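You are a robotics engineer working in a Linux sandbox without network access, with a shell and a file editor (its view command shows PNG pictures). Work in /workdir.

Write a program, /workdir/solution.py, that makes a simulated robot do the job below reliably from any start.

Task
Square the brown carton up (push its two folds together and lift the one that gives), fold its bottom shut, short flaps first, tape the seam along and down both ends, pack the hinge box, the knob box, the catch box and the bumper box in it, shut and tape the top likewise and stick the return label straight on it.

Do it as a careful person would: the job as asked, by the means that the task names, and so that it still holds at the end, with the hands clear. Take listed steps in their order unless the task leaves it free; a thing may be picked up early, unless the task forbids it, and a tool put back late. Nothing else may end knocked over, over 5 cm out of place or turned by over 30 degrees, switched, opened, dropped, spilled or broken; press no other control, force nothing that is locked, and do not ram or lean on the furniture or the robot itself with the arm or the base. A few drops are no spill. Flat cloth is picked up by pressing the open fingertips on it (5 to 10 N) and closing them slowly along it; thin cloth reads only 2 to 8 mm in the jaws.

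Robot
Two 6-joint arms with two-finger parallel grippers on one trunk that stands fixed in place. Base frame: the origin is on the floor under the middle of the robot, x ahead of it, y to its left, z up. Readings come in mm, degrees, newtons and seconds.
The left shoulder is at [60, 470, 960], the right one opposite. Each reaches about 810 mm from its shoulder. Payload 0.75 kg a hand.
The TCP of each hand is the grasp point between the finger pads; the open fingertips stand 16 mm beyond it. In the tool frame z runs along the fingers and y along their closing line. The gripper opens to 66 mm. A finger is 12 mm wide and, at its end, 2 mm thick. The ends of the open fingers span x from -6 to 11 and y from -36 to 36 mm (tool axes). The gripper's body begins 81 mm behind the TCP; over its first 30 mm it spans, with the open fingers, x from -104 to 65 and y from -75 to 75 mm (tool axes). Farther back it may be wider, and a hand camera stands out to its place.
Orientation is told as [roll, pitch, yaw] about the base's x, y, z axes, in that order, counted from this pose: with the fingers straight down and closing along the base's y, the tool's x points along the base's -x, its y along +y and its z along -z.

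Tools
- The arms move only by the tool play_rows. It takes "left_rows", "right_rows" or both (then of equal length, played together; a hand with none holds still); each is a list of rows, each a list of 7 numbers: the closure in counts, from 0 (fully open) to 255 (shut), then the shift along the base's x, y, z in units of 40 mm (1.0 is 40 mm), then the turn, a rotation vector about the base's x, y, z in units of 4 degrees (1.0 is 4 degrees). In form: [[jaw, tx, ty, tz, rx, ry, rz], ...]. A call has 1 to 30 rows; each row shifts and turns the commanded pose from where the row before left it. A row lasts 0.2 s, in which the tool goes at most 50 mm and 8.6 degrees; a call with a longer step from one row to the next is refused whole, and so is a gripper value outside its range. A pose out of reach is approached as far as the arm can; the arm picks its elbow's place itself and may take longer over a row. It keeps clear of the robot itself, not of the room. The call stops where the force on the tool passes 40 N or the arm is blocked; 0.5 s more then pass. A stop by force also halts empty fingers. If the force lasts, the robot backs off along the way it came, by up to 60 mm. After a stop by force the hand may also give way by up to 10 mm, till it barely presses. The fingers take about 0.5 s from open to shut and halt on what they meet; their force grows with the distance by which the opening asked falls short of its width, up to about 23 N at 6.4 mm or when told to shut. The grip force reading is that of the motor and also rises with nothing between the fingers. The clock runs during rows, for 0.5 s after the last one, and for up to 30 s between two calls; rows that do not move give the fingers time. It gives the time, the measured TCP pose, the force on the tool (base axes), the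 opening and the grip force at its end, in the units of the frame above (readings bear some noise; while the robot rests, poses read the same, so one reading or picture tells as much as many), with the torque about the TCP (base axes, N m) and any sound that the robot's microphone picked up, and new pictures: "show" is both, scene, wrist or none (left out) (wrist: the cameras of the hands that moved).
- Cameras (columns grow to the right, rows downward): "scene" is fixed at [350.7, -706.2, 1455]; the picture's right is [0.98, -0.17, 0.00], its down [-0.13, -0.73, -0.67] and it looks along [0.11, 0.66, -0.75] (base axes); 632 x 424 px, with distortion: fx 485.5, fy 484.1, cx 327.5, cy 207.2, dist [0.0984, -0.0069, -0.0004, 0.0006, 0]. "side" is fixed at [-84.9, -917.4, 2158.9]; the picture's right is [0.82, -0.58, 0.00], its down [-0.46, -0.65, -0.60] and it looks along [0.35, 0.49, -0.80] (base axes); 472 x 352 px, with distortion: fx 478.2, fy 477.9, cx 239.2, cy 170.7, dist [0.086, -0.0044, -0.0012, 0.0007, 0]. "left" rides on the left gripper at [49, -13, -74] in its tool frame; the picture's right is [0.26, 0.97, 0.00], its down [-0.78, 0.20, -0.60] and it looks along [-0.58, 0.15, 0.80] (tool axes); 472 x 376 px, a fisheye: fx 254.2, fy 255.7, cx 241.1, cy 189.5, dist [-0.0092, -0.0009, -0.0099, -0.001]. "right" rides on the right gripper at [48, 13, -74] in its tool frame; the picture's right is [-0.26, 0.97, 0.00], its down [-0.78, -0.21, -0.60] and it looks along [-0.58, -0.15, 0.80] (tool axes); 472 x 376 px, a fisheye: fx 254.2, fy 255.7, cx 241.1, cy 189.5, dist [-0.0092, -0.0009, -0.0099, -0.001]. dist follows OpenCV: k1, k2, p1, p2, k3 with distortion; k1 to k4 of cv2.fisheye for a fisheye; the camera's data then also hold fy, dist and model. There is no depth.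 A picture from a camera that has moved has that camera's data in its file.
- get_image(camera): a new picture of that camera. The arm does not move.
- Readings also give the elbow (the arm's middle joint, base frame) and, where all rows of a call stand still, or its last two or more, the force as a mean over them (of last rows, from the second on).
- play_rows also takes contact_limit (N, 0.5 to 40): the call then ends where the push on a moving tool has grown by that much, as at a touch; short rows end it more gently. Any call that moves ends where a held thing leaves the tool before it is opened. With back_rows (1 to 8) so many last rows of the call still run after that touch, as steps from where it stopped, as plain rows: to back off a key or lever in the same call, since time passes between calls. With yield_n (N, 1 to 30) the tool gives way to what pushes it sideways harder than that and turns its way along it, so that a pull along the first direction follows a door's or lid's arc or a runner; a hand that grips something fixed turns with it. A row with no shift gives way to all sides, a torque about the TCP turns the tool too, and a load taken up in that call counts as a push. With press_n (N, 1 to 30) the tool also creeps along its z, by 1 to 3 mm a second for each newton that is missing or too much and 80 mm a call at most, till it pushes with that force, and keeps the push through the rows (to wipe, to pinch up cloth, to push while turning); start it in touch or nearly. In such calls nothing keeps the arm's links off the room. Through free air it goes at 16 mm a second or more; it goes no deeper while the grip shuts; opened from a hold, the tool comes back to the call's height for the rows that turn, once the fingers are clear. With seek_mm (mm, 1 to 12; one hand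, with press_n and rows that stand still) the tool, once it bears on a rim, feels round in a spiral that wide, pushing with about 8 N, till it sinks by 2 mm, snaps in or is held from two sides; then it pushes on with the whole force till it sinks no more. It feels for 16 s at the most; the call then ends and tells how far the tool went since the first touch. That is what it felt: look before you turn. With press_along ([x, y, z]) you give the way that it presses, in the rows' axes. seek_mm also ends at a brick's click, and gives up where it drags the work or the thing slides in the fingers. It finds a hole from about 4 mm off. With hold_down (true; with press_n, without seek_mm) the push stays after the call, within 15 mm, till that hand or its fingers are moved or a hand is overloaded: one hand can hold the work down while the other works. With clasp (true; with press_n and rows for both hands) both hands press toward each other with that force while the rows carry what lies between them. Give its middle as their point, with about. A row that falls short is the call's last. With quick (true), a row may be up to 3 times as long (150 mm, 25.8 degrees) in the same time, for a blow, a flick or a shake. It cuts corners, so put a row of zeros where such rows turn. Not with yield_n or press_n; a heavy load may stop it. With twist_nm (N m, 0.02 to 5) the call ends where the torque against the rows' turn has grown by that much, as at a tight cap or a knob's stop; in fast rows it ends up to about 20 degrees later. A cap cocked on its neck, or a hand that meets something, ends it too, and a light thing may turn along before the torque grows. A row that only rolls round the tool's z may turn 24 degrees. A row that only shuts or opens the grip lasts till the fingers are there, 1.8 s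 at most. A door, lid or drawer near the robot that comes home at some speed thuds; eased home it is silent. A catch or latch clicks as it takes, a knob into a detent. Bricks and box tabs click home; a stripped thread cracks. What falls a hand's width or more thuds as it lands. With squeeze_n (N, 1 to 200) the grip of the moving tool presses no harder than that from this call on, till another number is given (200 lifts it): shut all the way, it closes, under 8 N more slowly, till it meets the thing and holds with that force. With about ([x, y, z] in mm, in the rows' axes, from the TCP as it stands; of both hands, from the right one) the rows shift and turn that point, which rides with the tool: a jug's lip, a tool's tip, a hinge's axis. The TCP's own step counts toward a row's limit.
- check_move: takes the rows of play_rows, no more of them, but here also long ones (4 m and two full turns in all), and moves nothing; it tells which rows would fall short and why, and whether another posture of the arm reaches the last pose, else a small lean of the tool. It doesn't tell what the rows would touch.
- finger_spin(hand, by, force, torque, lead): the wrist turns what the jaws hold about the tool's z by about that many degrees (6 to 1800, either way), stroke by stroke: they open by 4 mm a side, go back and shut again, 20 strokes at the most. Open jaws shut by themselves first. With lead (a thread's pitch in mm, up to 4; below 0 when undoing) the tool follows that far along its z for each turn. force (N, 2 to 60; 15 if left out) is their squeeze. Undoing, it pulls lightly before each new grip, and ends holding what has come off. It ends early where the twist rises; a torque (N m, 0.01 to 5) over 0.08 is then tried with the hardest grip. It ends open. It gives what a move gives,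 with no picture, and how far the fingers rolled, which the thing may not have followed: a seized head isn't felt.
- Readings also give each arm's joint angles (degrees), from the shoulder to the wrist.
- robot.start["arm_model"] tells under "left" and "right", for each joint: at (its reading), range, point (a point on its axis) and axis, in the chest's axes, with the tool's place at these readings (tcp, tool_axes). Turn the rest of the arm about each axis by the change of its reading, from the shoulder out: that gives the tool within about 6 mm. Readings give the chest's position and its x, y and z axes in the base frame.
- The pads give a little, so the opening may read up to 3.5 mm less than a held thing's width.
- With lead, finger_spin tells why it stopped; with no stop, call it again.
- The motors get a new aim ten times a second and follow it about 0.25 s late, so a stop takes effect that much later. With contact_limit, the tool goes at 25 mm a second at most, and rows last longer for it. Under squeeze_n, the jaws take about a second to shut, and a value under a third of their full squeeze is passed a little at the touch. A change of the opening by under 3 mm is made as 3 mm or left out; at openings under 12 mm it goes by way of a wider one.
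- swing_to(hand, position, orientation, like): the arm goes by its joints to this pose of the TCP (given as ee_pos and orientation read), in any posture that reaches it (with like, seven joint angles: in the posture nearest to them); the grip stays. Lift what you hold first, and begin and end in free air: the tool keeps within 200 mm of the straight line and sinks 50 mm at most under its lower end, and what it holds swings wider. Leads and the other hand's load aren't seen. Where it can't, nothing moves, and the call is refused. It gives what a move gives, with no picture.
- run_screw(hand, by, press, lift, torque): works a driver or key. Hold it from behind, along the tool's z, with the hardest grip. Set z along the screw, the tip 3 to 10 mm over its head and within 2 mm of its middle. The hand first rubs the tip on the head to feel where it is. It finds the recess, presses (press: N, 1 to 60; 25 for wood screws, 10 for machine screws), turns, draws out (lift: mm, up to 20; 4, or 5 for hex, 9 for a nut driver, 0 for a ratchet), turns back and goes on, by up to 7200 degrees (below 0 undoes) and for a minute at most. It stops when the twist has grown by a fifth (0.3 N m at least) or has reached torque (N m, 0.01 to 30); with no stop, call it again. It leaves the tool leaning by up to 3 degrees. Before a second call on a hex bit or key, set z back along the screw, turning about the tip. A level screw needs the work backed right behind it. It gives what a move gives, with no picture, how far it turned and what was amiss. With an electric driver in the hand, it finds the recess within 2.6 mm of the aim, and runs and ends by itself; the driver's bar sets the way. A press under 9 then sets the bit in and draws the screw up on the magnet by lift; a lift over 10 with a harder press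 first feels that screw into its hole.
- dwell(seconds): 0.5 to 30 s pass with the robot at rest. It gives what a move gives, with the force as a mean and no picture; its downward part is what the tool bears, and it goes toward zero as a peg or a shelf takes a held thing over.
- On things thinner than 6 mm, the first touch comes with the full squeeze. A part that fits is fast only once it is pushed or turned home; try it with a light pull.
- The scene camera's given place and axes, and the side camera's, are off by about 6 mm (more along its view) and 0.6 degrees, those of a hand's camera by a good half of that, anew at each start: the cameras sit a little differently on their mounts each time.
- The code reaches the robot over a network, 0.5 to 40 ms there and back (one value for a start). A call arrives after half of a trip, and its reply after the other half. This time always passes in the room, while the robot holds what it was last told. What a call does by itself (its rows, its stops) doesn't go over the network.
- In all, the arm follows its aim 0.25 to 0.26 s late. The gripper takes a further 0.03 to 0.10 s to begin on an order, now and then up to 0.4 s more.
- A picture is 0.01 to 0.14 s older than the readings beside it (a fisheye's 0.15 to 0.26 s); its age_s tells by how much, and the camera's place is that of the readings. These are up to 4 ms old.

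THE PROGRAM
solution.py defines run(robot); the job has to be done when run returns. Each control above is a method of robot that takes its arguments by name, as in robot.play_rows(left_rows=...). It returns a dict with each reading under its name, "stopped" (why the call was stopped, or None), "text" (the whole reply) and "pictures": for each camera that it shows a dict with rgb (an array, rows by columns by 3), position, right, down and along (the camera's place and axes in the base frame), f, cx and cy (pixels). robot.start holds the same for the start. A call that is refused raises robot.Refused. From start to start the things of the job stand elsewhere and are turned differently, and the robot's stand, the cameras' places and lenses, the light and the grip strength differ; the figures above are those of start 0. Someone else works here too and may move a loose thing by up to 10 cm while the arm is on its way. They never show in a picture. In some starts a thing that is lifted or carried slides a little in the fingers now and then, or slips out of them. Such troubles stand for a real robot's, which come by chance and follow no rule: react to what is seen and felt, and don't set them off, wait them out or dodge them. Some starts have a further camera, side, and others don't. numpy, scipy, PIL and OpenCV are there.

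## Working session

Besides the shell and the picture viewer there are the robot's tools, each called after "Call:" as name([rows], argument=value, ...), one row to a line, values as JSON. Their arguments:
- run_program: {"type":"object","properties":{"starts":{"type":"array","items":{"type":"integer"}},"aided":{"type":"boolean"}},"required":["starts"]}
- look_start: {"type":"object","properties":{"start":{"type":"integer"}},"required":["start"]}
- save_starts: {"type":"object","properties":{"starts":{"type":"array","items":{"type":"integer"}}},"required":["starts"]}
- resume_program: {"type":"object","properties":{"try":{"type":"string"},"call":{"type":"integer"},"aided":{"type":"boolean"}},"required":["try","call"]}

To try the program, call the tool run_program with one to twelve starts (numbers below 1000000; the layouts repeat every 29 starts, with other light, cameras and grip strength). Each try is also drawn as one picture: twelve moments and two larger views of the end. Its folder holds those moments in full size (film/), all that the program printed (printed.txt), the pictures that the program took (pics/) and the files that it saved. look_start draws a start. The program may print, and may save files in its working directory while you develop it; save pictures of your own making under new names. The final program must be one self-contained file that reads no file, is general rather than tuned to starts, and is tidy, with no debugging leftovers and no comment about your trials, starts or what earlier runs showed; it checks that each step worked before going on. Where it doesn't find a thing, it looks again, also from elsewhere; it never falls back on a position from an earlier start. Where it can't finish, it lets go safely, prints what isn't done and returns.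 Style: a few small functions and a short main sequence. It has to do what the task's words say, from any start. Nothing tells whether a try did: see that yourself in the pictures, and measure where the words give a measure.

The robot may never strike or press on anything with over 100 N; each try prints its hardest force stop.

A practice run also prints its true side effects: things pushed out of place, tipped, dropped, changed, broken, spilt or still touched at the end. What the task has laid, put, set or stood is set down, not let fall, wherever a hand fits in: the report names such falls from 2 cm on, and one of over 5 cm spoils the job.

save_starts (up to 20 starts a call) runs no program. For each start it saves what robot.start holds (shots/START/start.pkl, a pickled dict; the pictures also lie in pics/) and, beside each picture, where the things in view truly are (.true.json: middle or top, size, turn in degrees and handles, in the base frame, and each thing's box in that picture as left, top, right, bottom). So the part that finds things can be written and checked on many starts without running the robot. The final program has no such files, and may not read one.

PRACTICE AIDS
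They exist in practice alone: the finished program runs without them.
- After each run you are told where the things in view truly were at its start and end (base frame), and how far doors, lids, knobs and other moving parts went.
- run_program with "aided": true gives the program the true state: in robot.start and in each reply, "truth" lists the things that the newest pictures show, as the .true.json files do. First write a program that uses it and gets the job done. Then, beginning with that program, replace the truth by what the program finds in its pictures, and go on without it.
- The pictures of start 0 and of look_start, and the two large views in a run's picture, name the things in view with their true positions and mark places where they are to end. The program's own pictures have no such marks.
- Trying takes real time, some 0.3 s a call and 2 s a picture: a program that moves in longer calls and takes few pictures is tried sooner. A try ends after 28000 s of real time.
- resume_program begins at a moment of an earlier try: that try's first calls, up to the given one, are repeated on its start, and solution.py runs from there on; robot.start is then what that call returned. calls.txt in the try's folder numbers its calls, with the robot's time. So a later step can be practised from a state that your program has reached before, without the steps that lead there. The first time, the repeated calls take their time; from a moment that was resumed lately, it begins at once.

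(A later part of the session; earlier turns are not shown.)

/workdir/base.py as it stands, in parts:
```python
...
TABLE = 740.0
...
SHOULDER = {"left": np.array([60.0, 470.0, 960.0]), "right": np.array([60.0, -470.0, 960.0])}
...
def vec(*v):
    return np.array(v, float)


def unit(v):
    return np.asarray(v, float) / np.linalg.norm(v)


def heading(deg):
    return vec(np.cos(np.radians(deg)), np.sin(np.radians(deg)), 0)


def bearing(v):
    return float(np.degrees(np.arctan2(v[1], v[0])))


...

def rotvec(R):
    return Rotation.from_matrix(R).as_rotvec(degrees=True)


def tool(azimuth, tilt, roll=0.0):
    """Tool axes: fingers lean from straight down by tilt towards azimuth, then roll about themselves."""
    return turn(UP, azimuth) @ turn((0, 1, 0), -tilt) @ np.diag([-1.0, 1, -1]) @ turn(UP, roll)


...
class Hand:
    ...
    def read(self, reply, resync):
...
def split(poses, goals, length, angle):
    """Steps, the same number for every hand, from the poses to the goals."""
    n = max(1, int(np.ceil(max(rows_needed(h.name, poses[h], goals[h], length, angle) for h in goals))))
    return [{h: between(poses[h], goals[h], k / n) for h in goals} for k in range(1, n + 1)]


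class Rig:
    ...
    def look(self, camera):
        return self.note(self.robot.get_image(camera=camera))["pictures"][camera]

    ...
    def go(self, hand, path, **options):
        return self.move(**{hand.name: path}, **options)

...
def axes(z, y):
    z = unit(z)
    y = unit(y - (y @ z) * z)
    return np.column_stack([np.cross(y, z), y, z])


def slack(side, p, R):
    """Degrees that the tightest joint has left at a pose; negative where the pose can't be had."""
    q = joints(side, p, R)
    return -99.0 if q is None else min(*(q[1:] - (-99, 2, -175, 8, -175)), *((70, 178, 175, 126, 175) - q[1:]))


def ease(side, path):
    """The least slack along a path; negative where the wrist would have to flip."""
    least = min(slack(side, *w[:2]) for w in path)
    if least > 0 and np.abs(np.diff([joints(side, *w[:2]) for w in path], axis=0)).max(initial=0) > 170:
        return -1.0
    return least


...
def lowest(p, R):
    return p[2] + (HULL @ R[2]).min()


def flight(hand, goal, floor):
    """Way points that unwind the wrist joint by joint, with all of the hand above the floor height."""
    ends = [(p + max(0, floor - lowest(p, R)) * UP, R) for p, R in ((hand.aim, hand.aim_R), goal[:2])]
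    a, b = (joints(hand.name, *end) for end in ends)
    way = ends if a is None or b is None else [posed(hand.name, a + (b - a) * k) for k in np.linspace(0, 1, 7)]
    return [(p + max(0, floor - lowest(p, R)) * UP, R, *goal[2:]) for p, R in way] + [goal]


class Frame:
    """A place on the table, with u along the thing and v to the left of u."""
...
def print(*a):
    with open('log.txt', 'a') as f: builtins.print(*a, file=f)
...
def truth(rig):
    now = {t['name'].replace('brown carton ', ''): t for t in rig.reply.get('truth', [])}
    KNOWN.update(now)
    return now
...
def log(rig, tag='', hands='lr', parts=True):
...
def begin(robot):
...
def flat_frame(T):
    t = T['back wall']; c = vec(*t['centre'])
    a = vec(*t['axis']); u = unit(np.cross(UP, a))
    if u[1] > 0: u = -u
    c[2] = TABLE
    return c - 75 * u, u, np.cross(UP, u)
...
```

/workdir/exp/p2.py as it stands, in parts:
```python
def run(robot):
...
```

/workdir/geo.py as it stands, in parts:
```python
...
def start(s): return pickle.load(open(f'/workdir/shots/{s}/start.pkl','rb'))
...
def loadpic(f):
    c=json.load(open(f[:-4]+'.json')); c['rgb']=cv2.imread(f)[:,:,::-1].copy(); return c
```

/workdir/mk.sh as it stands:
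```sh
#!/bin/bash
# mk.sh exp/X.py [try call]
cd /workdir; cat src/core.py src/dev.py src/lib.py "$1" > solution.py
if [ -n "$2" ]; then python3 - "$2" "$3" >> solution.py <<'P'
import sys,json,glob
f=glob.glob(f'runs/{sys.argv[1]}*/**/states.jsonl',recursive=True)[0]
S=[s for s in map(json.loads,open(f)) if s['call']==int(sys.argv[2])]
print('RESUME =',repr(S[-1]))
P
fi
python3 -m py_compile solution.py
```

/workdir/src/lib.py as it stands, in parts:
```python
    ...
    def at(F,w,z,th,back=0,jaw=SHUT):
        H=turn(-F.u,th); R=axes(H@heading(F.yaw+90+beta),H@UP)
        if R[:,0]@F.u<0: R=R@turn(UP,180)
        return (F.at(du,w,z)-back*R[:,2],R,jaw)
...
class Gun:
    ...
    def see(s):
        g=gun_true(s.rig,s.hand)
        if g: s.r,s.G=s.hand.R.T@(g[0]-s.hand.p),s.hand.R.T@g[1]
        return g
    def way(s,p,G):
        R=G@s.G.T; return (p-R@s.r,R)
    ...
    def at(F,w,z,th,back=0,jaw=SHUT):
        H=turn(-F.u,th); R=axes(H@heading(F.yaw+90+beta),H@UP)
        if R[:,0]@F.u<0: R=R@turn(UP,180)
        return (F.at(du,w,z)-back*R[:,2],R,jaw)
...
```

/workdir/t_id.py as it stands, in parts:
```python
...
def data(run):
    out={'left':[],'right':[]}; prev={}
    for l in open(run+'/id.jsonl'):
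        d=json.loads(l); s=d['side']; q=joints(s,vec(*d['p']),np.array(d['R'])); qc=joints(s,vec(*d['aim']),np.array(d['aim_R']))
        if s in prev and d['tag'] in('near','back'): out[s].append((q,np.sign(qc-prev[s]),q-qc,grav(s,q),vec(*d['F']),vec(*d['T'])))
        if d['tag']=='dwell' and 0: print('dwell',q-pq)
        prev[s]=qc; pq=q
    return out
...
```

View /workdir/v/a.png

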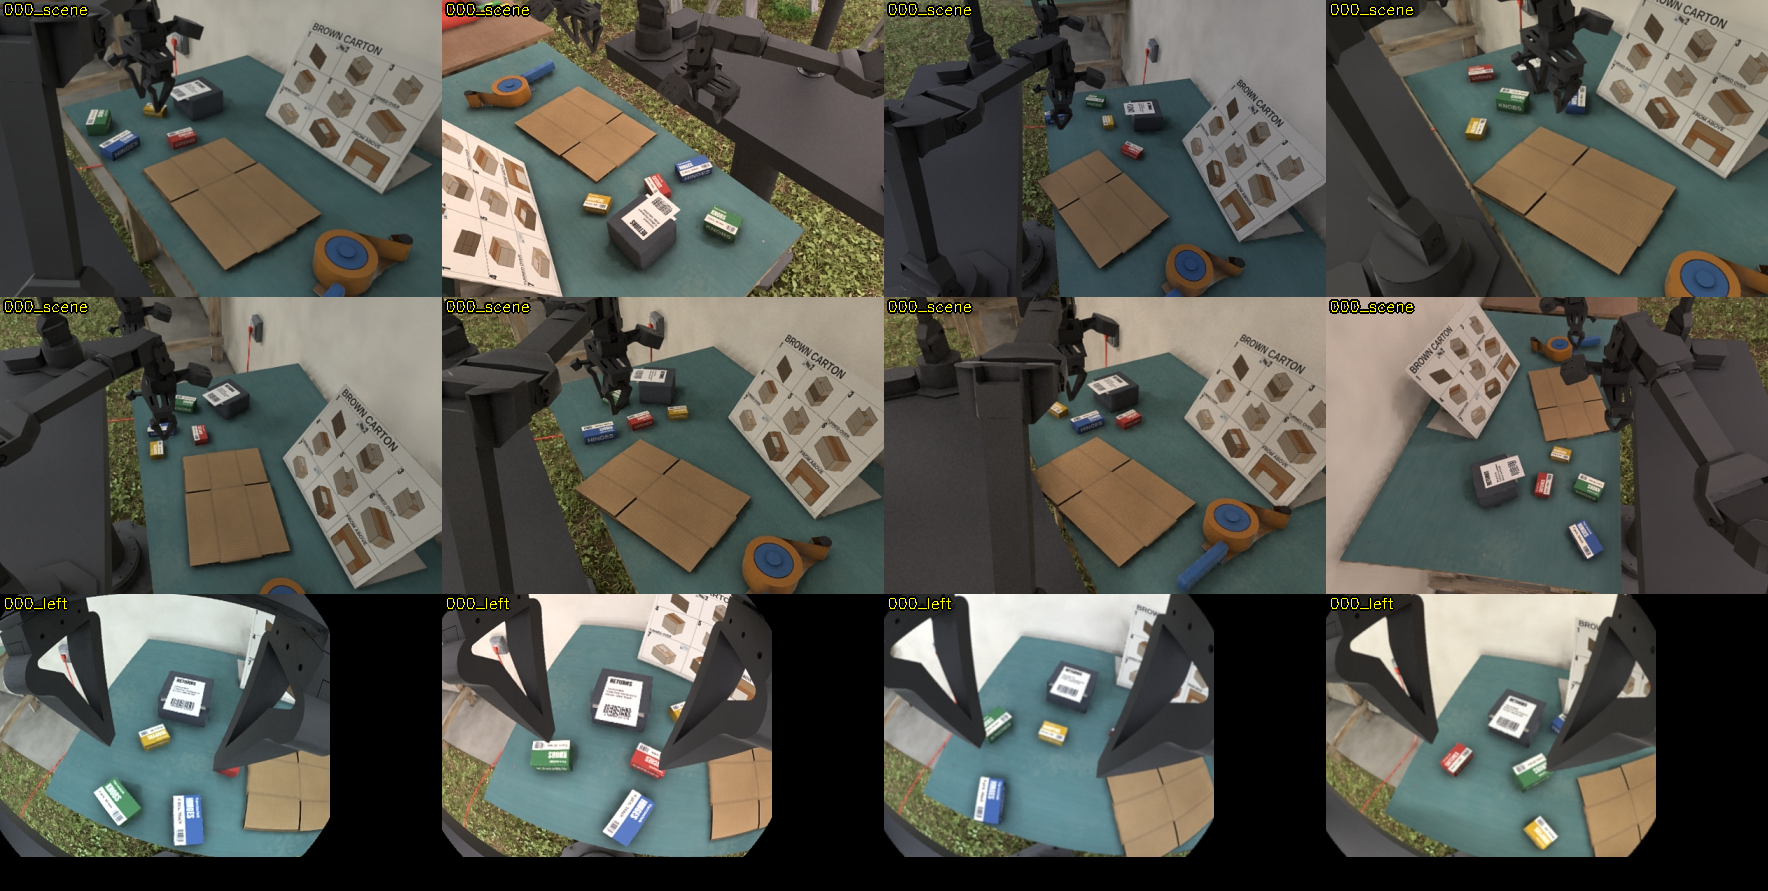

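```bash
cd /workdir && cat > t_col2.py <<'E'
from geo import *
H=np.zeros((400,400)); C=np.zeros((400,400,3))
files=glob.glob('shots/*/pics/*.png')+glob.glob('runs/06[345]*/pics/*.png')+glob.glob('runs/05[348]*/pics/*.png')
for f in files:
    rgb=cv2.imread(f)[:,:,::-1].astype(np.float32); l=np.log(cv2.GaussianBlur(rgb,(0,0),.8)+4); a,b,L=l[...,0]-l[...,1],l[...,2]-l[...,1],l.mean(-1)
    m=(a<-0.18)&(abs(b)<0.2)&(L>3.8)
    if m.mean()<.03: continue
    a=a-np.median(a[m])-.29; b=b-np.median(b[m]); k=L>3.3
    i=np.clip(((a+1.2)*150).astype(int),0,399)[k]; j=np.clip(((1-b)*150).astype(int),0,399)[k]
    np.add.at(H,(j,i),1); np.add.at(C,(j,i),rgb[k])
im=(C/np.maximum(H,1)[...,None]); im=im/np.maximum(im.max(-1,keepdims=True),1)*255*np.clip((np.log10(H+1)[...,None]-0.7)/3.3,0,1)
im=cv2.resize(im[:,:,::-1].astype(np.uint8),None,fx=2.5,fy=2.5,interpolation=0)
for v in np.arange(-1.2,1.5,.2):
    x=int((v+1.2)*375); cv2.line(im,(x,0),(x,8),(255,255,255)); cv2.putText(im,'%.1f'%v,(x-10,22),0,.4,(255,255,255)); im[::6,min(x,999)]=90
for v in np.arange(-1.6,1,.2):
    y=int((1-v)*375); cv2.putText(im,'%.1f'%v,(2,y),0,.4,(255,255,255)); im[min(y,999),::6]=90
cv2.imwrite('v/a.png',im)
E
python3 t_col2.py
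```

```text
(no output)
```

View /workdir/v/a.png

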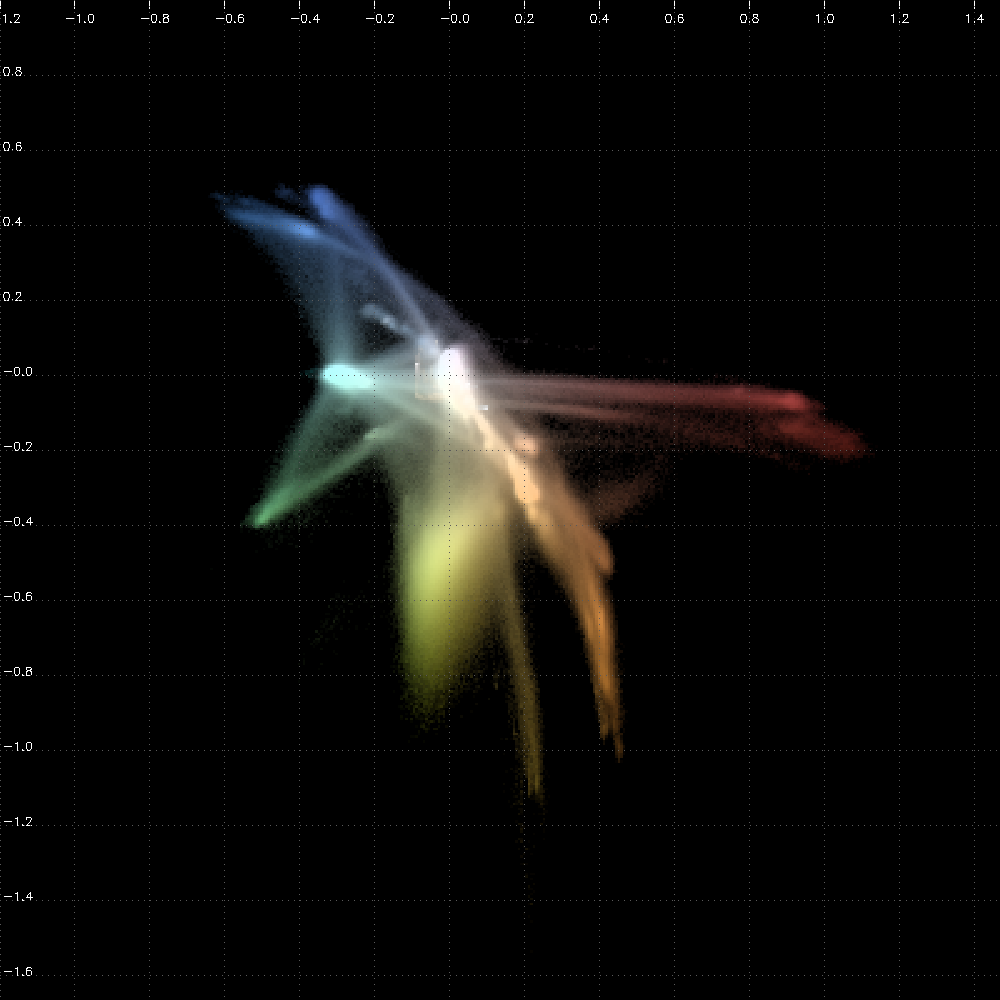

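```bash
cd /workdir && cat > src/see.py <<'E'


# Each paint's typical log(red / green) and log(blue / green), with the table's own colour as the white balance.
PAINTS = {"table": [(-.29, 0), (-.21, -.01)], "dark": [(0, 0), (-.06, .08), (.05, -.09)], "card": [(.19, -.28), (.26, -.41)],
          "orange": [(.4, -.53), (.42, -.8)], "yellow": [(.21, -.95), (.18, -.68)], "red": [(.7, -.08)], "blue": [(-.4, .42), (-.22, .3)],
          "green": [(-.47, -.35), (-.28, -.2)], "grass": [(0, -.33), (-.03, -.6), (-.04, -.82), (.08, -.48)], "white": []}
BALANCE = {}


class View:
    """A picture, its camera, and the paint of each of its pixels."""

    def __init__(self, name, data, pivot=None):
        self.name, self.data, self.rgb = name, data, np.float32(data["rgb"])
        self.origin, self.axes = vec(*data["position"]), np.array([data[k] for k in ("right", "down", "along")])
        self.pivot = self.origin if pivot is None else pivot
        level = np.log(cv2.GaussianBlur(self.rgb, (0, 0), 0.7) + 4)
        tone = np.dstack([level[..., 0] - level[..., 1], level[..., 2] - level[..., 1], level.mean(-1)])
        table = tone[(tone[..., 0] < -0.17) & (abs(tone[..., 1]) < 0.16) & (tone[..., 2] > 3.8)]
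        if len(table) > 6000 or name not in BALANCE:
            BALANCE[name] = np.median(table, axis=0) + (0.29, 0, 0) if len(table) else vec(0, 0, 4.7)
        tone -= BALANCE[name]
        kinds, samples = zip(*[(i, s) for i, paint in enumerate(PAINTS.values()) for s in paint])
        self.paint = np.array(kinds)[np.argmin([(tone[..., 0] - a) ** 2 + (tone[..., 1] - b) ** 2 for a, b in samples], axis=0)]
        self.paint[(self.paint == 1) & (tone[..., 2] > -0.05)] = len(PAINTS) - 1
        self.paint[self.rgb.max(-1) < 22] = 1

    def shows(self, paints):
        """1 where the picture has one of the paints, 0 where the dark robot may hide them, else -1."""
        return np.float32([1 if name in paints else 0 if name == "dark" else -1 for name in PAINTS])[self.paint]

    def pixels(self, points, error=np.zeros(6)):
        """Where points are seen if the camera is truly shifted by error[:3] and turned about its pivot by error[3:]."""
        points = (points - self.pivot - error[:3]) @ spun(error[3:]) + self.pivot
        x, y, z = np.moveaxis((points - self.origin) @ self.axes.T, -1, 0)
        k = self.data["dist"]
        if self.data["model"] == "fisheye":
            r = np.hypot(x, y) + 1e-9
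            t = np.arctan2(r, z)
            scale = t / r * np.polyval([*k[3::-1], 1], np.minimum(t, 1.2) ** 2)
        else:
            z = np.maximum(z, 1)
            scale = np.polyval([k[4], k[1], k[0], 1], np.minimum((x * x + y * y) / z / z, 1.5)) / z
        return np.stack([self.data["f"] * x * scale + self.data["cx"], self.data["fy"] * y * scale + self.data["cy"]], -1)


def sample(image, pixels, smooth=cv2.INTER_NEAREST):
    return cv2.remap(image, np.float32(pixels), None, smooth)


def block(F, s, w, z):
    """The six faces of a block that spans these ranges in a frame."""
    corners = np.array([F.at(a, b, c) for a in s for b in w for c in z])
    return corners[[[0, 1, 3, 2], [4, 5, 7, 6], [0, 1, 5, 4], [2, 3, 7, 6], [0, 2, 6, 4], [1, 3, 7, 5]]]


def rim(faces, count=14):
    """Points round each face."""
    steps = (np.arange(count) + 0.5)[:, None] / count
    return faces[:, :, None] + steps * (np.roll(faces, -1, 1) - faces)[:, :, None]


def cover(view, pixels):
    mask = np.zeros(view.paint.shape, np.uint8)
    for face in pixels:
        cv2.fillPoly(mask, [np.int32(8 * np.clip(face.reshape(-1, 2), -3000, 3000))], 1, shift=3)
    return mask


def match(view, evidence, pixels, reach):
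    """For the points of a thing's outline: which they are, their normals, and where along these the picture has its edge."""
    mask = cover(view, pixels)
    along = np.gradient(pixels, axis=2).reshape(-1, 2)
    pixels, step = pixels.reshape(-1, 2), np.linalg.norm(along, axis=1)
    normal = along[:, ::-1] * (1, -1) / (step[:, None] + 1e-9)
    line = lambda at, way, offsets: at[:, None] + offsets[:, None] * way[:, None]
    sides = np.diff(np.int8(sample(mask, line(pixels, normal, vec(2.5, -2.5)))))[:, 0]
    which = np.flatnonzero(sides * (pixels > 4).all(1) * (pixels < vec(*mask.shape[::-1]) - 5).all(1))
    if not len(which):
        return which, normal[which], pixels[which], step[which], 0.0
    normal, offsets = normal[which] * sides[which, None], np.arange(-reach - 4.0, reach + 5)
    lines = line(pixels[which], normal, offsets)
    seen = sample(evidence, lines)
    edge = cv2.filter2D(seen, -1, vec(1, 1, 1, 0, 0, 0, -1, -1, -1)[None] / 6) > 0.8
    colours = sample(view.rgb, lines, cv2.INTER_LINEAR)
    slope = np.linalg.norm(np.gradient(colours, axis=1), axis=2)
    nearest = offsets[np.argmin(np.where(edge, abs(offsets), 99), axis=1)]
    weight = slope ** 4 * edge * (abs(offsets - nearest[:, None]) < 4) + 1e-9
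    shift, found = weight @ offsets / weight.sum(1), edge.any(1)
    share, plain = np.minimum(step[which], 12) / 12, (seen[:, [reach, -reach - 1]] != 0).all(1)
    agreed = share @ (found & (abs(shift) < 2.5)) - share @ (plain & ~(found & (abs(shift) < 2.5)))
    return which[found], normal[found], (pixels[which] + shift[:, None] * normal)[found], share[found], agreed


def fit(shape, guess, doubt, views, paints, slop, reaches=(30, 22, 14, 8, 5, 5)):
    """Fits a shape's parameters, and each view's camera error, to its outline. Also returns how much outline agrees in each view."""
    n, evidence = len(guess), [view.shows(paints) for view in views]
    mean, sigma = np.r_[guess, np.zeros(6 * len(views))], np.concatenate([doubt, *slop]) + 1e-6
    x = np.zeros(len(mean))

    def outlines(x):
        values = mean + sigma * x
        points = rim(shape(*values[:n]))
        return [view.pixels(points, error) for view, error in zip(views, values[n:].reshape(-1, 6))]

    def misses(x):
        return np.concatenate([((pixels.reshape(-1, 2)[m[0]] - m[2]) * m[1]).sum(1) for pixels, m in zip(outlines(x), matches)])

    for reach in reaches:
        matches = [match(*args, reach) for args in zip(views, evidence, outlines(x))]
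        share, base = np.concatenate([m[3] for m in matches]), misses(x)
        slopes = np.array([misses(x + 0.01 * e) - base for e in np.eye(len(x))]).T * 100
        step = np.zeros(len(x))
        for _ in range(8):
            weight = share / 9 / (1 + ((base + slopes @ step) / (0.25 * reach)) ** 2) ** 2
            step = -np.linalg.solve(slopes.T * weight @ slopes + np.eye(len(x)), slopes.T * weight @ base + x)
        x = x + step
    values = mean + sigma * x
    return values[:n], values[n:].reshape(-1, 6), [match(*args, 5)[4] for args in zip(views, evidence, outlines(x))]


def carton(x, y, yaw, skew, top, near=0.0, far=0.0, ends=0.0):
    """The upright carton's faces, with the rim of its walls at the height top and its upper flaps folded in by these angles."""
    F = Frame(x, y, yaw)
    F.v = heading(yaw + 90 + skew)
    faces = [*block(F, (-113.5, 113.5), (-78.5, 78.5), (0, top))]
    for side, angle in ((-1, near), (1, far)):
        w, z = side * (77.5 - 76 * np.sin(np.radians(angle))), top + 1 + 76 * np.cos(np.radians(angle))
        faces.append([F.at(-110, side * 77.5, top), F.at(110, side * 77.5, top), F.at(110, w, z), F.at(-110, w, z)])
        s, z = side * (112.5 - 76 * np.sin(np.radians(ends))), top - 3 + 76 * np.cos(np.radians(ends))
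        faces.append([F.at(side * 112.5, -74, top - 3), F.at(side * 112.5, 74, top - 3), F.at(s, 74, z), F.at(s, -74, z)])
    return np.array(faces)
E
python3 - <<'E'
s=open('/workdir/src/core.py').read()
s=s.replace('''def rotvec(R):''','''def spun(degrees):
    return cv2.Rodrigues(np.radians(degrees))[0]


def rotvec(R):''')
open('/workdir/src/core.py','w').write(s)
E
sed -i 's#cat src/core.py src/dev.py#cat src/core.py src/see.py src/dev.py#' mk.sh
cat > vis.py <<'E'
import subprocess; subprocess.run('cd /workdir; cat src/core.py src/see.py src/dev.py src/lib.py > base.py',shell=True)
from base import *
import builtins,json,glob; print=builtins.print
from geo import loadpic,start
from geo import truth as shot_truth
np.set_printoptions(precision=1,suppress=True,linewidth=200)
CAM={'left':vec(49,-13,-74),'right':vec(48,13,-74)}
CAX={'left':np.array([[.26,.97,0],[-.78,.2,-.6],[-.58,.15,.8]]),'right':np.array([[-.26,.97,0],[-.78,-.21,-.6],[-.58,-.15,.8]])}
def load(f):
    c=loadpic(f); n=f[:-4].split('_')[-1]; v=View(n,c)
    if n in CAM:
        U,_,Vt=np.linalg.svd(v.axes.T@CAX[n]); v.R=U@Vt; v.pivot=v.origin-v.R@CAM[n]
    return v
COL=np.uint8([(0,128,128),(30,30,30),(170,120,70),(255,120,0),(255,255,0),(255,0,0),(0,0,255),(0,200,0),(100,130,30),(255,255,255)])
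def draw(v,faces,err=np.zeros(6),old=None,paint=False,k=1.5):
    im=cv2.resize(COL[v.paint] if paint else np.uint8(v.rgb),None,fx=k,fy=k,interpolation=cv2.INTER_NEAREST if paint else cv2.INTER_CUBIC)
    for fa,e,col in ([(old,np.zeros(6),(255,0,255))] if old is not None else [])+([(faces,err,(0,255,0))] if faces is not None else []):
        for p in v.pixels(rim(fa),e).reshape(-1,2):
            if abs(p).max()<2000: cv2.circle(im,(int((p[0]+.5)*k),int((p[1]+.5)*k)),1,col,-1)
    return im
def sheet(ims,cols,f='v/a.png'):
    h=max(i.shape[0] for i in ims); w=max(i.shape[1] for i in ims); out=np.zeros((h*-(-len(ims)//cols),w*cols,3),np.uint8)
    for n,i in enumerate(ims): out[n//cols*h:n//cols*h+i.shape[0],n%cols*w:n%cols*w+i.shape[1]]=i
    cv2.imwrite(f,out[:,:,::-1])
E
cat > t_v1.py <<'E'
from vis import *
import time
ims=[]
D=glob.glob('runs/065*')[0]+'/pics/'
for f in ('180_right','180_scene','208_right','215_right'):
    t=time.time(); v=load(D+f+'.png'); t1=time.time()
    g=[414,-165,-57.5,2.3,102.5,0,-46.4]
    x,e,q=fit(carton,g,[0,0,0,3,0,0,0],[v],('card','orange'),[[10,10,10,3,3,3]])
    print(f,x,e,q,t1-t,time.time()-t1); ims+=[draw(v,carton(*x),e[0],carton(*g),k=1.3)]
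    if len(ims)<4: ims+=[draw(v,None,paint=True,k=1.3)]
sheet(ims,2)
E
python3 t_v1.py
```

```text
180_right [ 414.  -165.   -57.5    1.9  102.5   -0.   -46.4] [[-10.2  -6.8   4.5  -0.5   3.6  -2.6]] [np.float64(50.98403596122031)] 0.05710172653198242 0.029101133346557617
180_scene [ 414.  -165.   -57.5    2.5  102.5    0.   -46.4] [[-2.  -2.9  1.8 -0.8 -0.2  0.3]] [np.float64(58.768290661380284)] 0.07556748390197754 0.028886079788208008
208_right [ 414.  -165.   -57.5    1.7  102.5    0.   -46.4] [[0.2 3.7 4.3 2.4 0.  0.1]] [np.float64(2.6684402003354304)] 0.033579111099243164 0.026549339294433594
215_right [ 414.  -165.   -57.5    2.8  102.5    0.   -46.4] [[ 2.8  5.9  4.4  4.3  1.7 -1.8]] [np.float64(13.729026958728532)] 0.03630685806274414 0.026091575622558594
```

View /workdir/v/a.png

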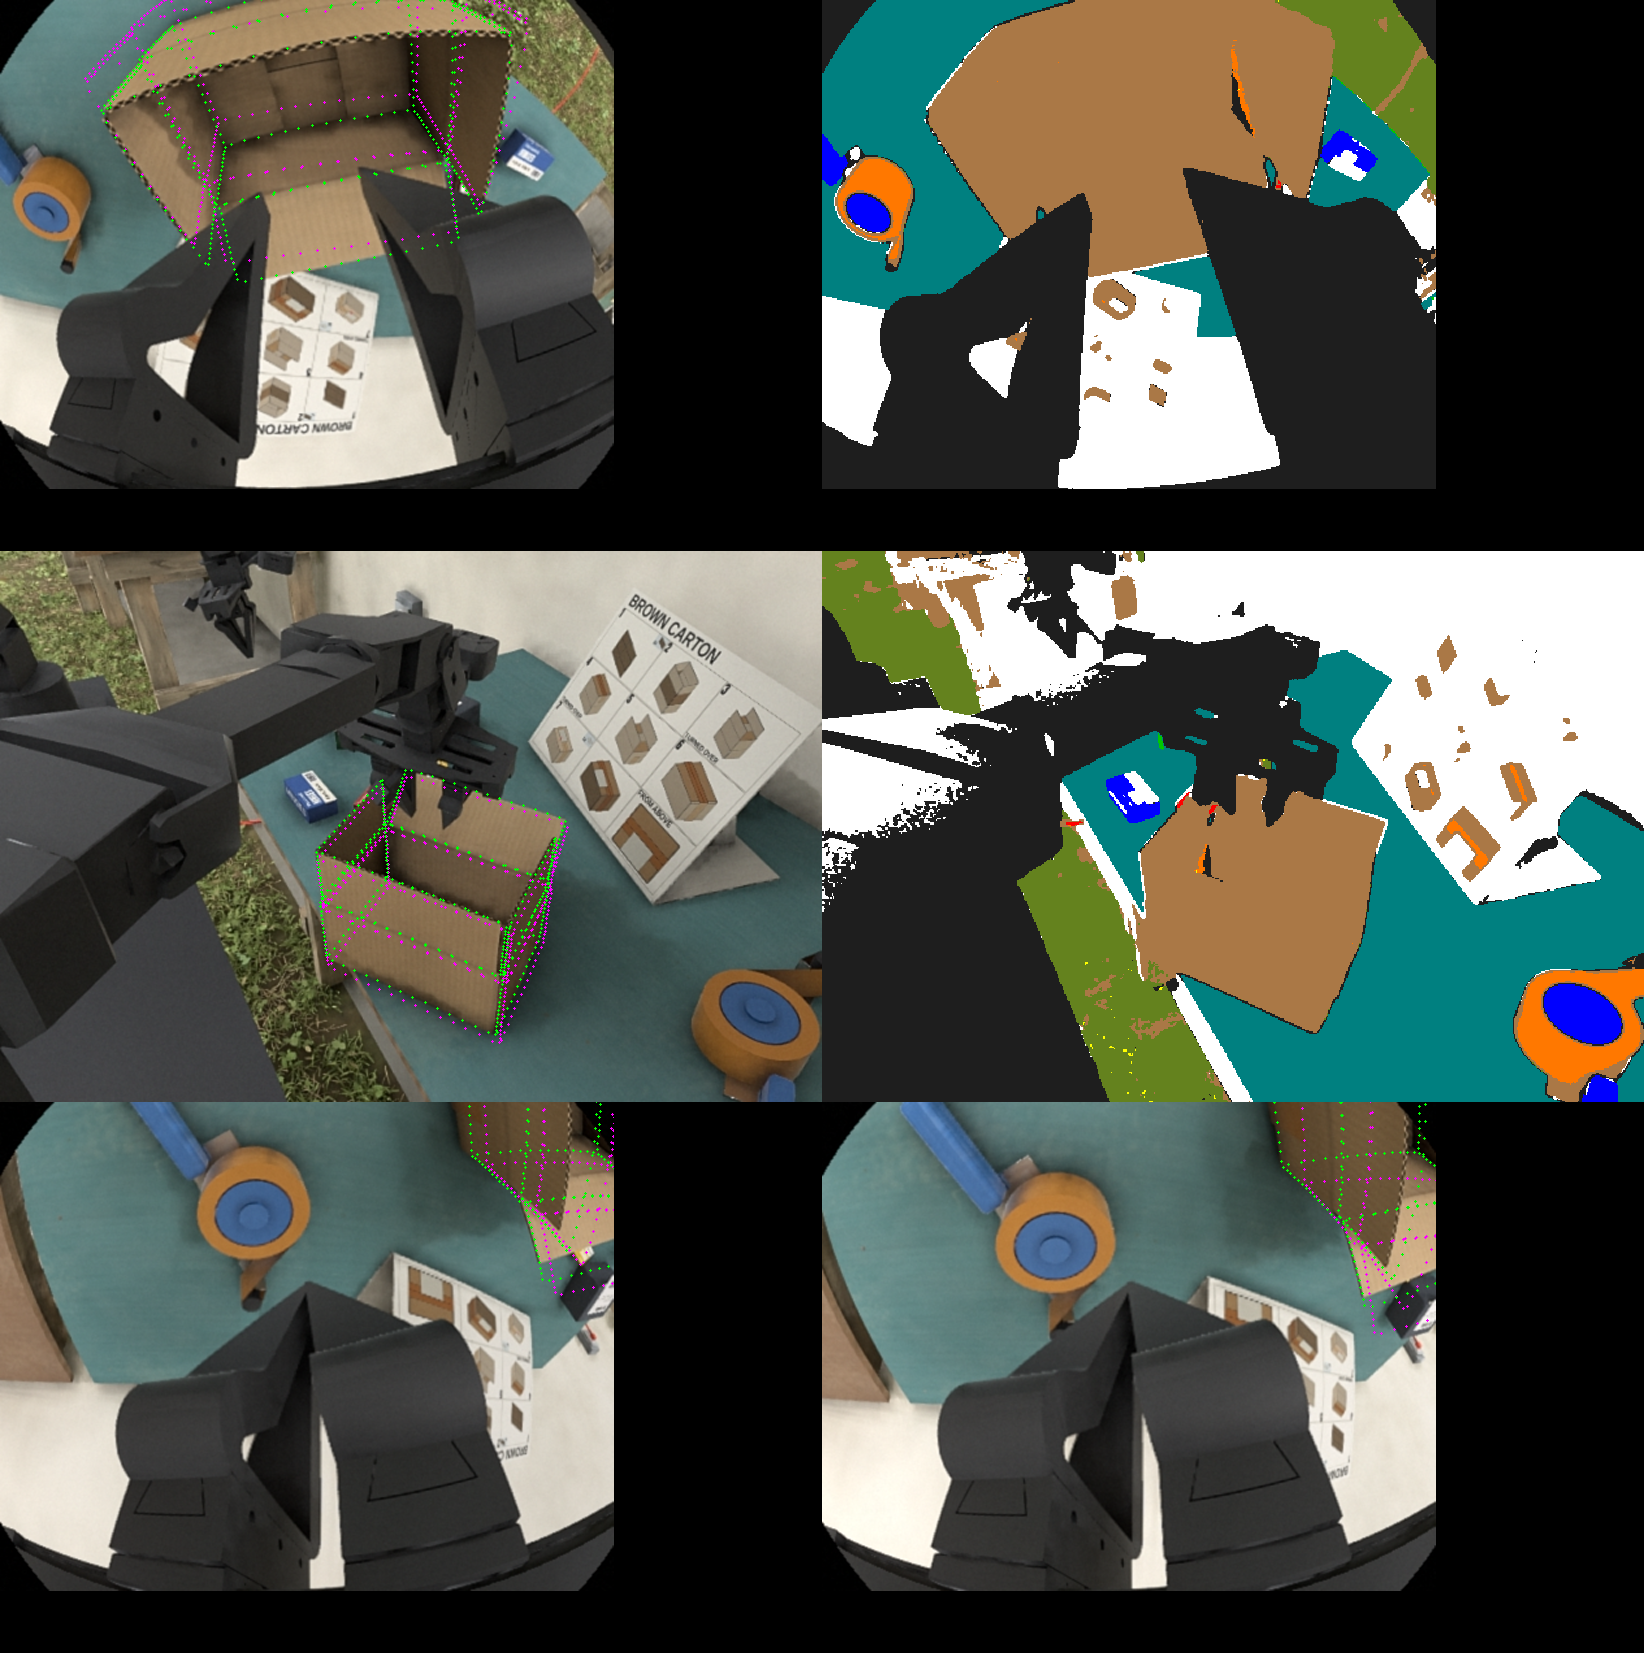

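```bash
cd /workdir && cat > exp/c1.py <<'E'
def run(robot):
    import json
    rig=begin(robot); L,R=rig.left,rig.right; FATAL[0]=0
    c,u,v=flat_frame(truth(rig)); rng=np.random.default_rng(1); out=[]
    park={L:(vec(330,450,1050),tool(0,10)),R:(vec(330,-520,1080),tool(0,10))}
    for h,o in ((L,R),(R,L)):
        rig.go(o,flight(o,park[o],TABLE+200),speed=240,spin=42); n=0
        while n<20:
            Rr=tool(bearing(c-SHOULDER[h.name])+rng.uniform(-75,75),rng.uniform(0,55),rng.choice([0,0,0,90,-90])+rng.uniform(-25,25))
            p=c+np.r_[rng.uniform(-50,50,2),0]-rng.uniform(230,340)*(Rr@unit((-.27,0,.96)))-Rr@vec(49,0,-74)
            if slack(h.name,p,Rr)<8 or lowest(p,Rr)<TABLE+115 or not 270<p[0]<540: continue
            way=flight(h,(p,Rr),TABLE+115)
            if ease(h.name,way)<2 or max(w[0][0] for w in way)>560 or min(w[0][0] for w in way)<250: continue
            rig.go(h,way,speed=240,spin=42,rest=3); pic=rig.look(h.name); n+=1
            cv2.imwrite(f'cal_{len(out)}_{h.name}.png',pic['rgb'][:,:,::-1]); json.dump({k:(x.tolist() if hasattr(x,'tolist') else x) for k,x in pic.items() if k!='rgb'},open(f'cal_{len(out)}_{h.name}.json','w'))
            out.append(dict(side=h.name,p=h.p.tolist(),R=h.R.tolist(),q=rig.reply[h.name+'_joint angles'],drift=h.drift.tolist()))
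    json.dump(out,open('cal.json','w'))
E
./mk.sh exp/c1.py
```

```text
(no output)
```

Call:
run_program(starts=[14,15,27], aided=true)

```text
start 14: the program crashed; ended at 7 s after 3 calls; force stops 0; side effects: none; picture: runs/066_start14/film.png
truly, at the start (base frame, mm): brown carton middle [458.0, -8.0, 742.0], turned -94.0 degrees; hinge box middle [306.0, 136.0, 755.0], turned -89.0 degrees; brown carton inside top [413.0, -4.0, 818.0], turned -94.0 degrees; knob box middle [482.0, 251.0, 760.0], turned -111.0 degrees; catch box middle [328.0, 253.0, 754.0], turned -74.0 degrees; bumper box middle [385.0, 160.0, 752.0], turned -125.0 degrees; return label middle [610.0, 182.0, 815.0], turned -94.0 degrees; brown carton front bottom flap middle [369.0, -1.0, 742.0], turned to 0.0 degrees (shut 90.0, open 0.0); brown carton left bottom flap middle [376.0, 34.0, 748.0], turned to 0.0 degrees (shut 90.0, open 0.0); brown carton back bottom flap middle [358.0, -150.0, 751.0], turned to 0.0 degrees (shut 90.0, open 0.0); brown carton left wall middle [460.0, 27.0, 748.0], turned to 2.0 degrees (shut 90.0, open 0.0); brown carton back wall middle [446.0, -157.0, 751.0], turned to 178.0 degrees (shut 90.0, open 0.0); brown carton left top flap middle [545.0, 21.0, 748.0], turned to 0.0 degrees (shut 90.0, open 0.0); brown carton front top flap middle [546.0, -14.0, 742.0], turned to 0.0 degrees (shut 90.0, open 0.0); brown carton back top flap middle [535.0, -164.0, 751.0], turned to 0.0 degrees (shut 90.0, open 0.0); label feeder middle [636.0, 181.0, 777.0], turned -94.0 degrees
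truly, at the end (base frame, mm): brown carton middle [458.0, -8.0, 742.0], turned -94.0 degrees; hinge box middle [306.0, 136.0, 755.0], turned -89.0 degrees; brown carton inside top [413.0, -4.0, 818.0], turned -94.0 degrees; knob box middle [482.0, 251.0, 760.0], turned -111.0 degrees; catch box middle [328.0, 253.0, 754.0], turned -74.0 degrees; bumper box middle [385.0, 160.0, 752.0], turned -125.0 degrees; return label middle [610.0, 182.0, 815.0], turned -94.0 degrees; brown carton left wall middle [460.0, 27.0, 748.0], turned to 2.0 degrees (shut 90.0, open 0.0); brown carton left bottom flap middle [376.0, 34.0, 748.0], turned to 0.0 degrees (shut 90.0, open 0.0); brown carton front bottom flap middle [369.0, -1.0, 742.0], turned to 0.0 degrees (shut 90.0, open 0.0); brown carton left top flap middle [545.0, 21.0, 748.0], turned to 0.0 degrees (shut 90.0, open 0.0); brown carton front top flap middle [546.0, -14.0, 742.0], turned to 0.0 degrees (shut 90.0, open 0.0); brown carton back wall middle [446.0, -157.0, 751.0], turned to 178.0 degrees (shut 90.0, open 0.0); brown carton back bottom flap middle [358.0, -150.0, 751.0], turned to 0.0 degrees (shut 90.0, open 0.0); brown carton back top flap middle [535.0, -164.0, 751.0], turned to 0.0 degrees (shut 90.0, open 0.0); brown carton right wall middle [444.0, -192.0, 744.0], turned to 2.0 degrees (shut 90.0, open 0.0)
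truly, parts that move: brown carton front bottom flap turns from 90 (shut) to 0 (open) degrees: 0 at the start, 0 to 0 on the way, 0 at the end; brown carton left bottom flap turns from 90 (shut) to 0 (open) degrees: 0 at the start, 0 to 0 on the way, 0 at the end; brown carton back bottom flap turns from 90 (shut) to 0 (open) degrees: 0 at the start, 0 to 0 on the way, 0 at the end; brown carton left wall turns from 90 (shut) to 0 (open) degrees: 2 at the start, 2 to 2 on the way, 2 at the end; brown carton back wall turns from 90 (shut) to 0 (open) degrees: 178 at the start, 178 to 178 on the way, 178 at the end; brown carton left top flap turns from 90 (shut) to 0 (open) degrees: 0 at the start, 0 to 0 on the way, 0 at the end; brown carton front top flap turns from 90 (shut) to 0 (open) degrees: 0 at the start, 0 to 0 on the way, 0 at the end; brown carton back top flap turns from 90 (shut) to 0 (open) degrees: 0 at the start, 0 to 0 on the way, 0 at the end
Traceback (most recent call last):
  File "solution.py", line 779, in run
    out.append(dict(side=h.name,p=h.p.tolist(),R=h.R.tolist(),q=rig.reply[h.name+'_joint angles'],drift=h.drift.tolist()))
                                                                ~~~~~~~~~^^^^^^^^^^^^^^^^^^^^^^^^
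KeyError: 'left_joint angles'

start 15: the program crashed; ended at 7 s after 3 calls; force stops 0; side effects: none; picture: runs/066_start15/film.png
truly, at the start (base frame, mm): brown carton middle [428.0, -33.0, 742.0], turned -80.0 degrees; hinge box middle [375.0, 179.0, 755.0], turned -167.0 degrees; brown carton inside top [384.0, -40.0, 818.0], turned -80.0 degrees; knob box middle [308.0, 296.0, 760.0], turned -29.0 degrees; catch box middle [534.0, 162.0, 754.0], turned 122.0 degrees; bumper box middle [419.0, 286.0, 752.0], turned -36.0 degrees; return label middle [530.0, 322.0, 815.0], turned -93.0 degrees; brown carton front bottom flap middle [340.0, -48.0, 742.0], turned to 0.0 degrees (shut 90.0, open 0.0); brown carton left bottom flap middle [338.0, -13.0, 748.0], turned to 0.0 degrees (shut 90.0, open 0.0); brown carton back bottom flap middle [366.0, -196.0, 751.0], turned to 0.0 degrees (shut 90.0, open 0.0); brown carton left wall middle [421.0, 2.0, 748.0], turned to 2.0 degrees (shut 90.0, open 0.0); brown carton back wall middle [454.0, -180.0, 751.0], turned to 178.0 degrees (shut 90.0, open 0.0); brown carton right bottom flap middle [376.0, -230.0, 744.0], turned to -0.0 degrees (shut 90.0, open 0.0); brown carton right wall middle [460.0, -215.0, 744.0], turned to 2.0 degrees (shut 90.0, open 0.0); label feeder middle [556.0, 320.0, 777.0], turned -93.0 degrees; brown carton left top flap middle [505.0, 17.0, 748.0], turned to 0.0 degrees (shut 90.0, open 0.0)
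truly, at the end (base frame, mm): hinge box middle [375.0, 179.0, 755.0], turned -167.0 degrees; brown carton inside top [384.0, -40.0, 818.0], turned -80.0 degrees; knob box middle [308.0, 296.0, 760.0], turned -29.0 degrees; catch box middle [534.0, 162.0, 754.0], turned 122.0 degrees; bumper box middle [419.0, 286.0, 752.0], turned -36.0 degrees; return label middle [530.0, 322.0, 815.0], turned -93.0 degrees; brown carton left wall middle [421.0, 2.0, 748.0], turned to 2.0 degrees (shut 90.0, open 0.0); brown carton left bottom flap middle [338.0, -13.0, 748.0], turned to 0.0 degrees (shut 90.0, open 0.0); brown carton left top flap middle [505.0, 17.0, 748.0], turned to 0.0 degrees (shut 90.0, open 0.0); brown carton front bottom flap middle [340.0, -48.0, 742.0], turned to 0.0 degrees (shut 90.0, open 0.0); brown carton front top flap middle [515.0, -17.0, 742.0], turned to 0.0 degrees (shut 90.0, open 0.0); brown carton back wall middle [454.0, -180.0, 751.0], turned to 178.0 degrees (shut 90.0, open 0.0); brown carton back bottom flap middle [366.0, -196.0, 751.0], turned to 0.0 degrees (shut 90.0, open 0.0); brown carton back top flap middle [541.0, -165.0, 751.0], turned to 0.0 degrees (shut 90.0, open 0.0); brown carton right wall middle [460.0, -215.0, 744.0], turned to 2.0 degrees (shut 90.0, open 0.0); brown carton right bottom flap middle [376.0, -230.0, 744.0], turned to -0.0 degrees (shut 90.0, open 0.0)
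truly, parts that move: brown carton front bottom flap turns from 90 (shut) to 0 (open) degrees: 0 at the start, 0 to 0 on the way, 0 at the end; brown carton left bottom flap turns from 90 (shut) to 0 (open) degrees: 0 at the start, 0 to 0 on the way, 0 at the end; brown carton back bottom flap turns from 90 (shut) to 0 (open) degrees: 0 at the start, 0 to 0 on the way, 0 at the end; brown carton left wall turns from 90 (shut) to 0 (open) degrees: 2 at the start, 2 to 2 on the way, 2 at the end; brown carton back wall turns from 90 (shut) to 0 (open) degrees: 178 at the start, 178 to 178 on the way, 178 at the end; brown carton right bottom flap turns from 90 (shut) to 0 (open) degrees: -0 at the start, -0 to -0 on the way, -0 at the end; brown carton right wall turns from 90 (shut) to 0 (open) degrees: 2 at the start, 2 to 2 on the way, 2 at the end; brown carton left top flap turns from 90 (shut) to 0 (open) degrees: 0 at the start, 0 to 0 on the way, 0 at the end
Traceback (most recent call last):
  File "solution.py", line 779, in run
    out.append(dict(side=h.name,p=h.p.tolist(),R=h.R.tolist(),q=rig.reply[h.name+'_joint angles'],drift=h.drift.tolist()))
                                                                ~~~~~~~~~^^^^^^^^^^^^^^^^^^^^^^^^
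KeyError: 'left_joint angles'

start 27: the program crashed; ended at 7 s after 3 calls; force stops 0; side effects: none; picture: runs/066_start27/film.png
truly, at the start (base frame, mm): brown carton middle [456.0, -51.0, 742.0], turned -80.0 degrees; hinge box middle [383.0, 134.0, 755.0], turned 113.0 degrees; brown carton inside top [412.0, -59.0, 818.0], turned -80.0 degrees; knob box middle [572.0, 221.0, 760.0], turned -78.0 degrees; catch box middle [533.0, 123.0, 754.0], turned -151.0 degrees; bumper box middle [485.0, 248.0, 752.0], turned -98.0 degrees; return label middle [668.0, 186.0, 815.0], turned -90.0 degrees; brown carton back bottom flap middle [393.0, -214.0, 751.0], turned to 0.0 degrees (shut 90.0, open 0.0); brown carton front bottom flap middle [368.0, -66.0, 742.0], turned to 0.0 degrees (shut 90.0, open 0.0); brown carton left bottom flap middle [366.0, -31.0, 748.0], turned to 0.0 degrees (shut 90.0, open 0.0); brown carton right bottom flap middle [403.0, -248.0, 744.0], turned to -0.0 degrees (shut 90.0, open 0.0); brown carton back wall middle [481.0, -199.0, 751.0], turned to 178.0 degrees (shut 90.0, open 0.0); brown carton left wall middle [450.0, -17.0, 748.0], turned to 2.0 degrees (shut 90.0, open 0.0); brown carton right wall middle [487.0, -234.0, 744.0], turned to 2.0 degrees (shut 90.0, open 0.0); label feeder middle [694.0, 186.0, 777.0], turned -90.0 degrees; brown carton back top flap middle [569.0, -184.0, 751.0], turned to 0.0 degrees (shut 90.0, open 0.0)
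truly, at the end (base frame, mm): brown carton middle [456.0, -51.0, 742.0], turned -80.0 degrees; hinge box middle [383.0, 134.0, 755.0], turned 113.0 degrees; brown carton inside top [412.0, -59.0, 818.0], turned -80.0 degrees; knob box middle [572.0, 221.0, 760.0], turned -78.0 degrees; catch box middle [533.0, 123.0, 754.0], turned -151.0 degrees; bumper box middle [485.0, 248.0, 752.0], turned -98.0 degrees; return label middle [668.0, 186.0, 815.0], turned -90.0 degrees; brown carton left wall middle [450.0, -17.0, 748.0], turned to 2.0 degrees (shut 90.0, open 0.0); brown carton left bottom flap middle [366.0, -31.0, 748.0], turned to 0.0 degrees (shut 90.0, open 0.0); brown carton left top flap middle [533.0, -2.0, 748.0], turned to 0.0 degrees (shut 90.0, open 0.0); brown carton front bottom flap middle [368.0, -66.0, 742.0], turned to 0.0 degrees (shut 90.0, open 0.0); brown carton front top flap middle [543.0, -36.0, 742.0], turned to 0.0 degrees (shut 90.0, open 0.0); brown carton back wall middle [481.0, -199.0, 751.0], turned to 178.0 degrees (shut 90.0, open 0.0); brown carton back bottom flap middle [393.0, -214.0, 751.0], turned to 0.0 degrees (shut 90.0, open 0.0); brown carton back top flap middle [569.0, -184.0, 751.0], turned to 0.0 degrees (shut 90.0, open 0.0); brown carton right wall middle [487.0, -234.0, 744.0], turned to 2.0 degrees (shut 90.0, open 0.0)
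truly, parts that move: brown carton back bottom flap turns from 90 (shut) to 0 (open) degrees: 0 at the start, 0 to 0 on the way, 0 at the end; brown carton front bottom flap turns from 90 (shut) to 0 (open) degrees: 0 at the start, 0 to 0 on the way, 0 at the end; brown carton left bottom flap turns from 90 (shut) to 0 (open) degrees: 0 at the start, 0 to 0 on the way, 0 at the end; brown carton right bottom flap turns from 90 (shut) to 0 (open) degrees: -0 at the start, -0 to -0 on the way, -0 at the end; brown carton back wall turns from 90 (shut) to 0 (open) degrees: 178 at the start, 178 to 178 on the way, 178 at the end; brown carton left wall turns from 90 (shut) to 0 (open) degrees: 2 at the start, 2 to 2 on the way, 2 at the end; brown carton right wall turns from 90 (shut) to 0 (open) degrees: 2 at the start, 2 to 2 on the way, 2 at the end; brown carton back top flap turns from 90 (shut) to 0 (open) degrees: 0 at the start, 0 to 0 on the way, 0 at the end
Traceback (most recent call last):
  File "solution.py", line 779, in run
    out.append(dict(side=h.name,p=h.p.tolist(),R=h.R.tolist(),q=rig.reply[h.name+'_joint angles'],drift=h.drift.tolist()))
                                                                ~~~~~~~~~^^^^^^^^^^^^^^^^^^^^^^^^
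KeyError: 'left_joint angles'
```

```bash
cd /workdir && sed -i "s/rest=3); pic=rig.look(h.name)/rest=3); q=rig.reply[h.name+'_joint angles']; pic=rig.look(h.name)/; s/q=rig.reply\[h.name+'_joint angles'\],drift/q=q,drift/" exp/c1.py && ./mk.sh exp/c1.py && python3 -c "
import pickle; s=pickle.load(open('shots/14/start.pkl','rb')); print(s['arm_model']); print({k:v for k,v in s['pictures']['left'].items() if k!='rgb'})" | cut -c1-1500
```

```text
{'left': {'at': [40.51, 6.85, 0.0, 83.01, -0.09, 91.05, 40.3], 'range': [[-175.0, 175.0], [-104.0, 70.0], [0.0, 0.0], [2.0, 178.0], [-175.0, 175.0], [-105.0, 126.0], [-175.0, 175.0]], 'point': [[60.0, 470.0, -48.0], [60.0, 470.0, 0.0], [60.0, 470.0, 0.0], [132.2, 408.3, 290.7], [284.2, 278.4, 291.2], [360.2, 213.4, 291.5], [359.1, 214.6, 186.7]], 'axis': [[0.0, 0.0, -1.0], [0.6496, 0.7602, 0.0], [0.0, 0.0, 0.0], [0.6496, 0.7602, 0.0], [-0.7602, 0.6496, -0.0024], [0.6496, 0.7602, 0.0015], [0.0111, -0.0114, 0.9999]], 'slides': [False, False, False, False, False, False, False], 'tcp': [358.1, 215.7, 91.8], 'tool_axes': [[-0.9999, 0.0029, 0.0103], [0.0031, 0.9999, 0.0114], [-0.0103, 0.0114, -0.9999]]}, 'right': {'at': [55.45, 34.18, 0.0, 45.89, 0.06, 100.97, 55.18], 'range': [[-175.0, 175.0], [-104.0, 70.0], [0.0, 0.0], [2.0, 178.0], [-175.0, 175.0], [-105.0, 126.0], [-175.0, 175.0]], 'point': [[60.0, -470.0, -48.1], [60.0, -470.0, 0.0], [60.0, -470.0, 0.0], [183.5, -290.6, 214.7], [295.3, -128.4, 249.2], [351.1, -47.3, 266.5], [350.0, -48.7, 161.8]], 'axis': [[0.0, 0.0, 1.0], [-0.8236, 0.5672, 0.0], [0.0, 0.0, 0.0], [-0.8236, 0.5672, 0.0], [0.5587, 0.8113, 0.1725], [-0.8237, 0.567, 0.0011], [-0.0111, -0.0142, -0.9998]], 'slides': [False, False, False, False, False, False, False], 'tcp': [349.0, -50.1, 66.8], 'tool_axes': [[-0.9999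, -0.0039, 0.0104], [-0.0041, 0.9999, -0.0142], [-0.0103, -0.0142, -0.9998]]}}
{'position': array([ 308.4,  201.9, 1125.6]), 'right': array([-0.2523,  0.9676,  0.0131]), 'down': array([0.7834, 0.1963, 0.5897]), 'along': array([ 0.5679,  0.1591, -0.8076]), 'f': 254.2, 'cx': 241.1, 'cy': 189.5, 'fy': 255.7, 'dist': array([-0.0092, -0.0009, -0.0099, -0.001 ]), 'model': 'fisheye', 'age_s': 0.193}
```

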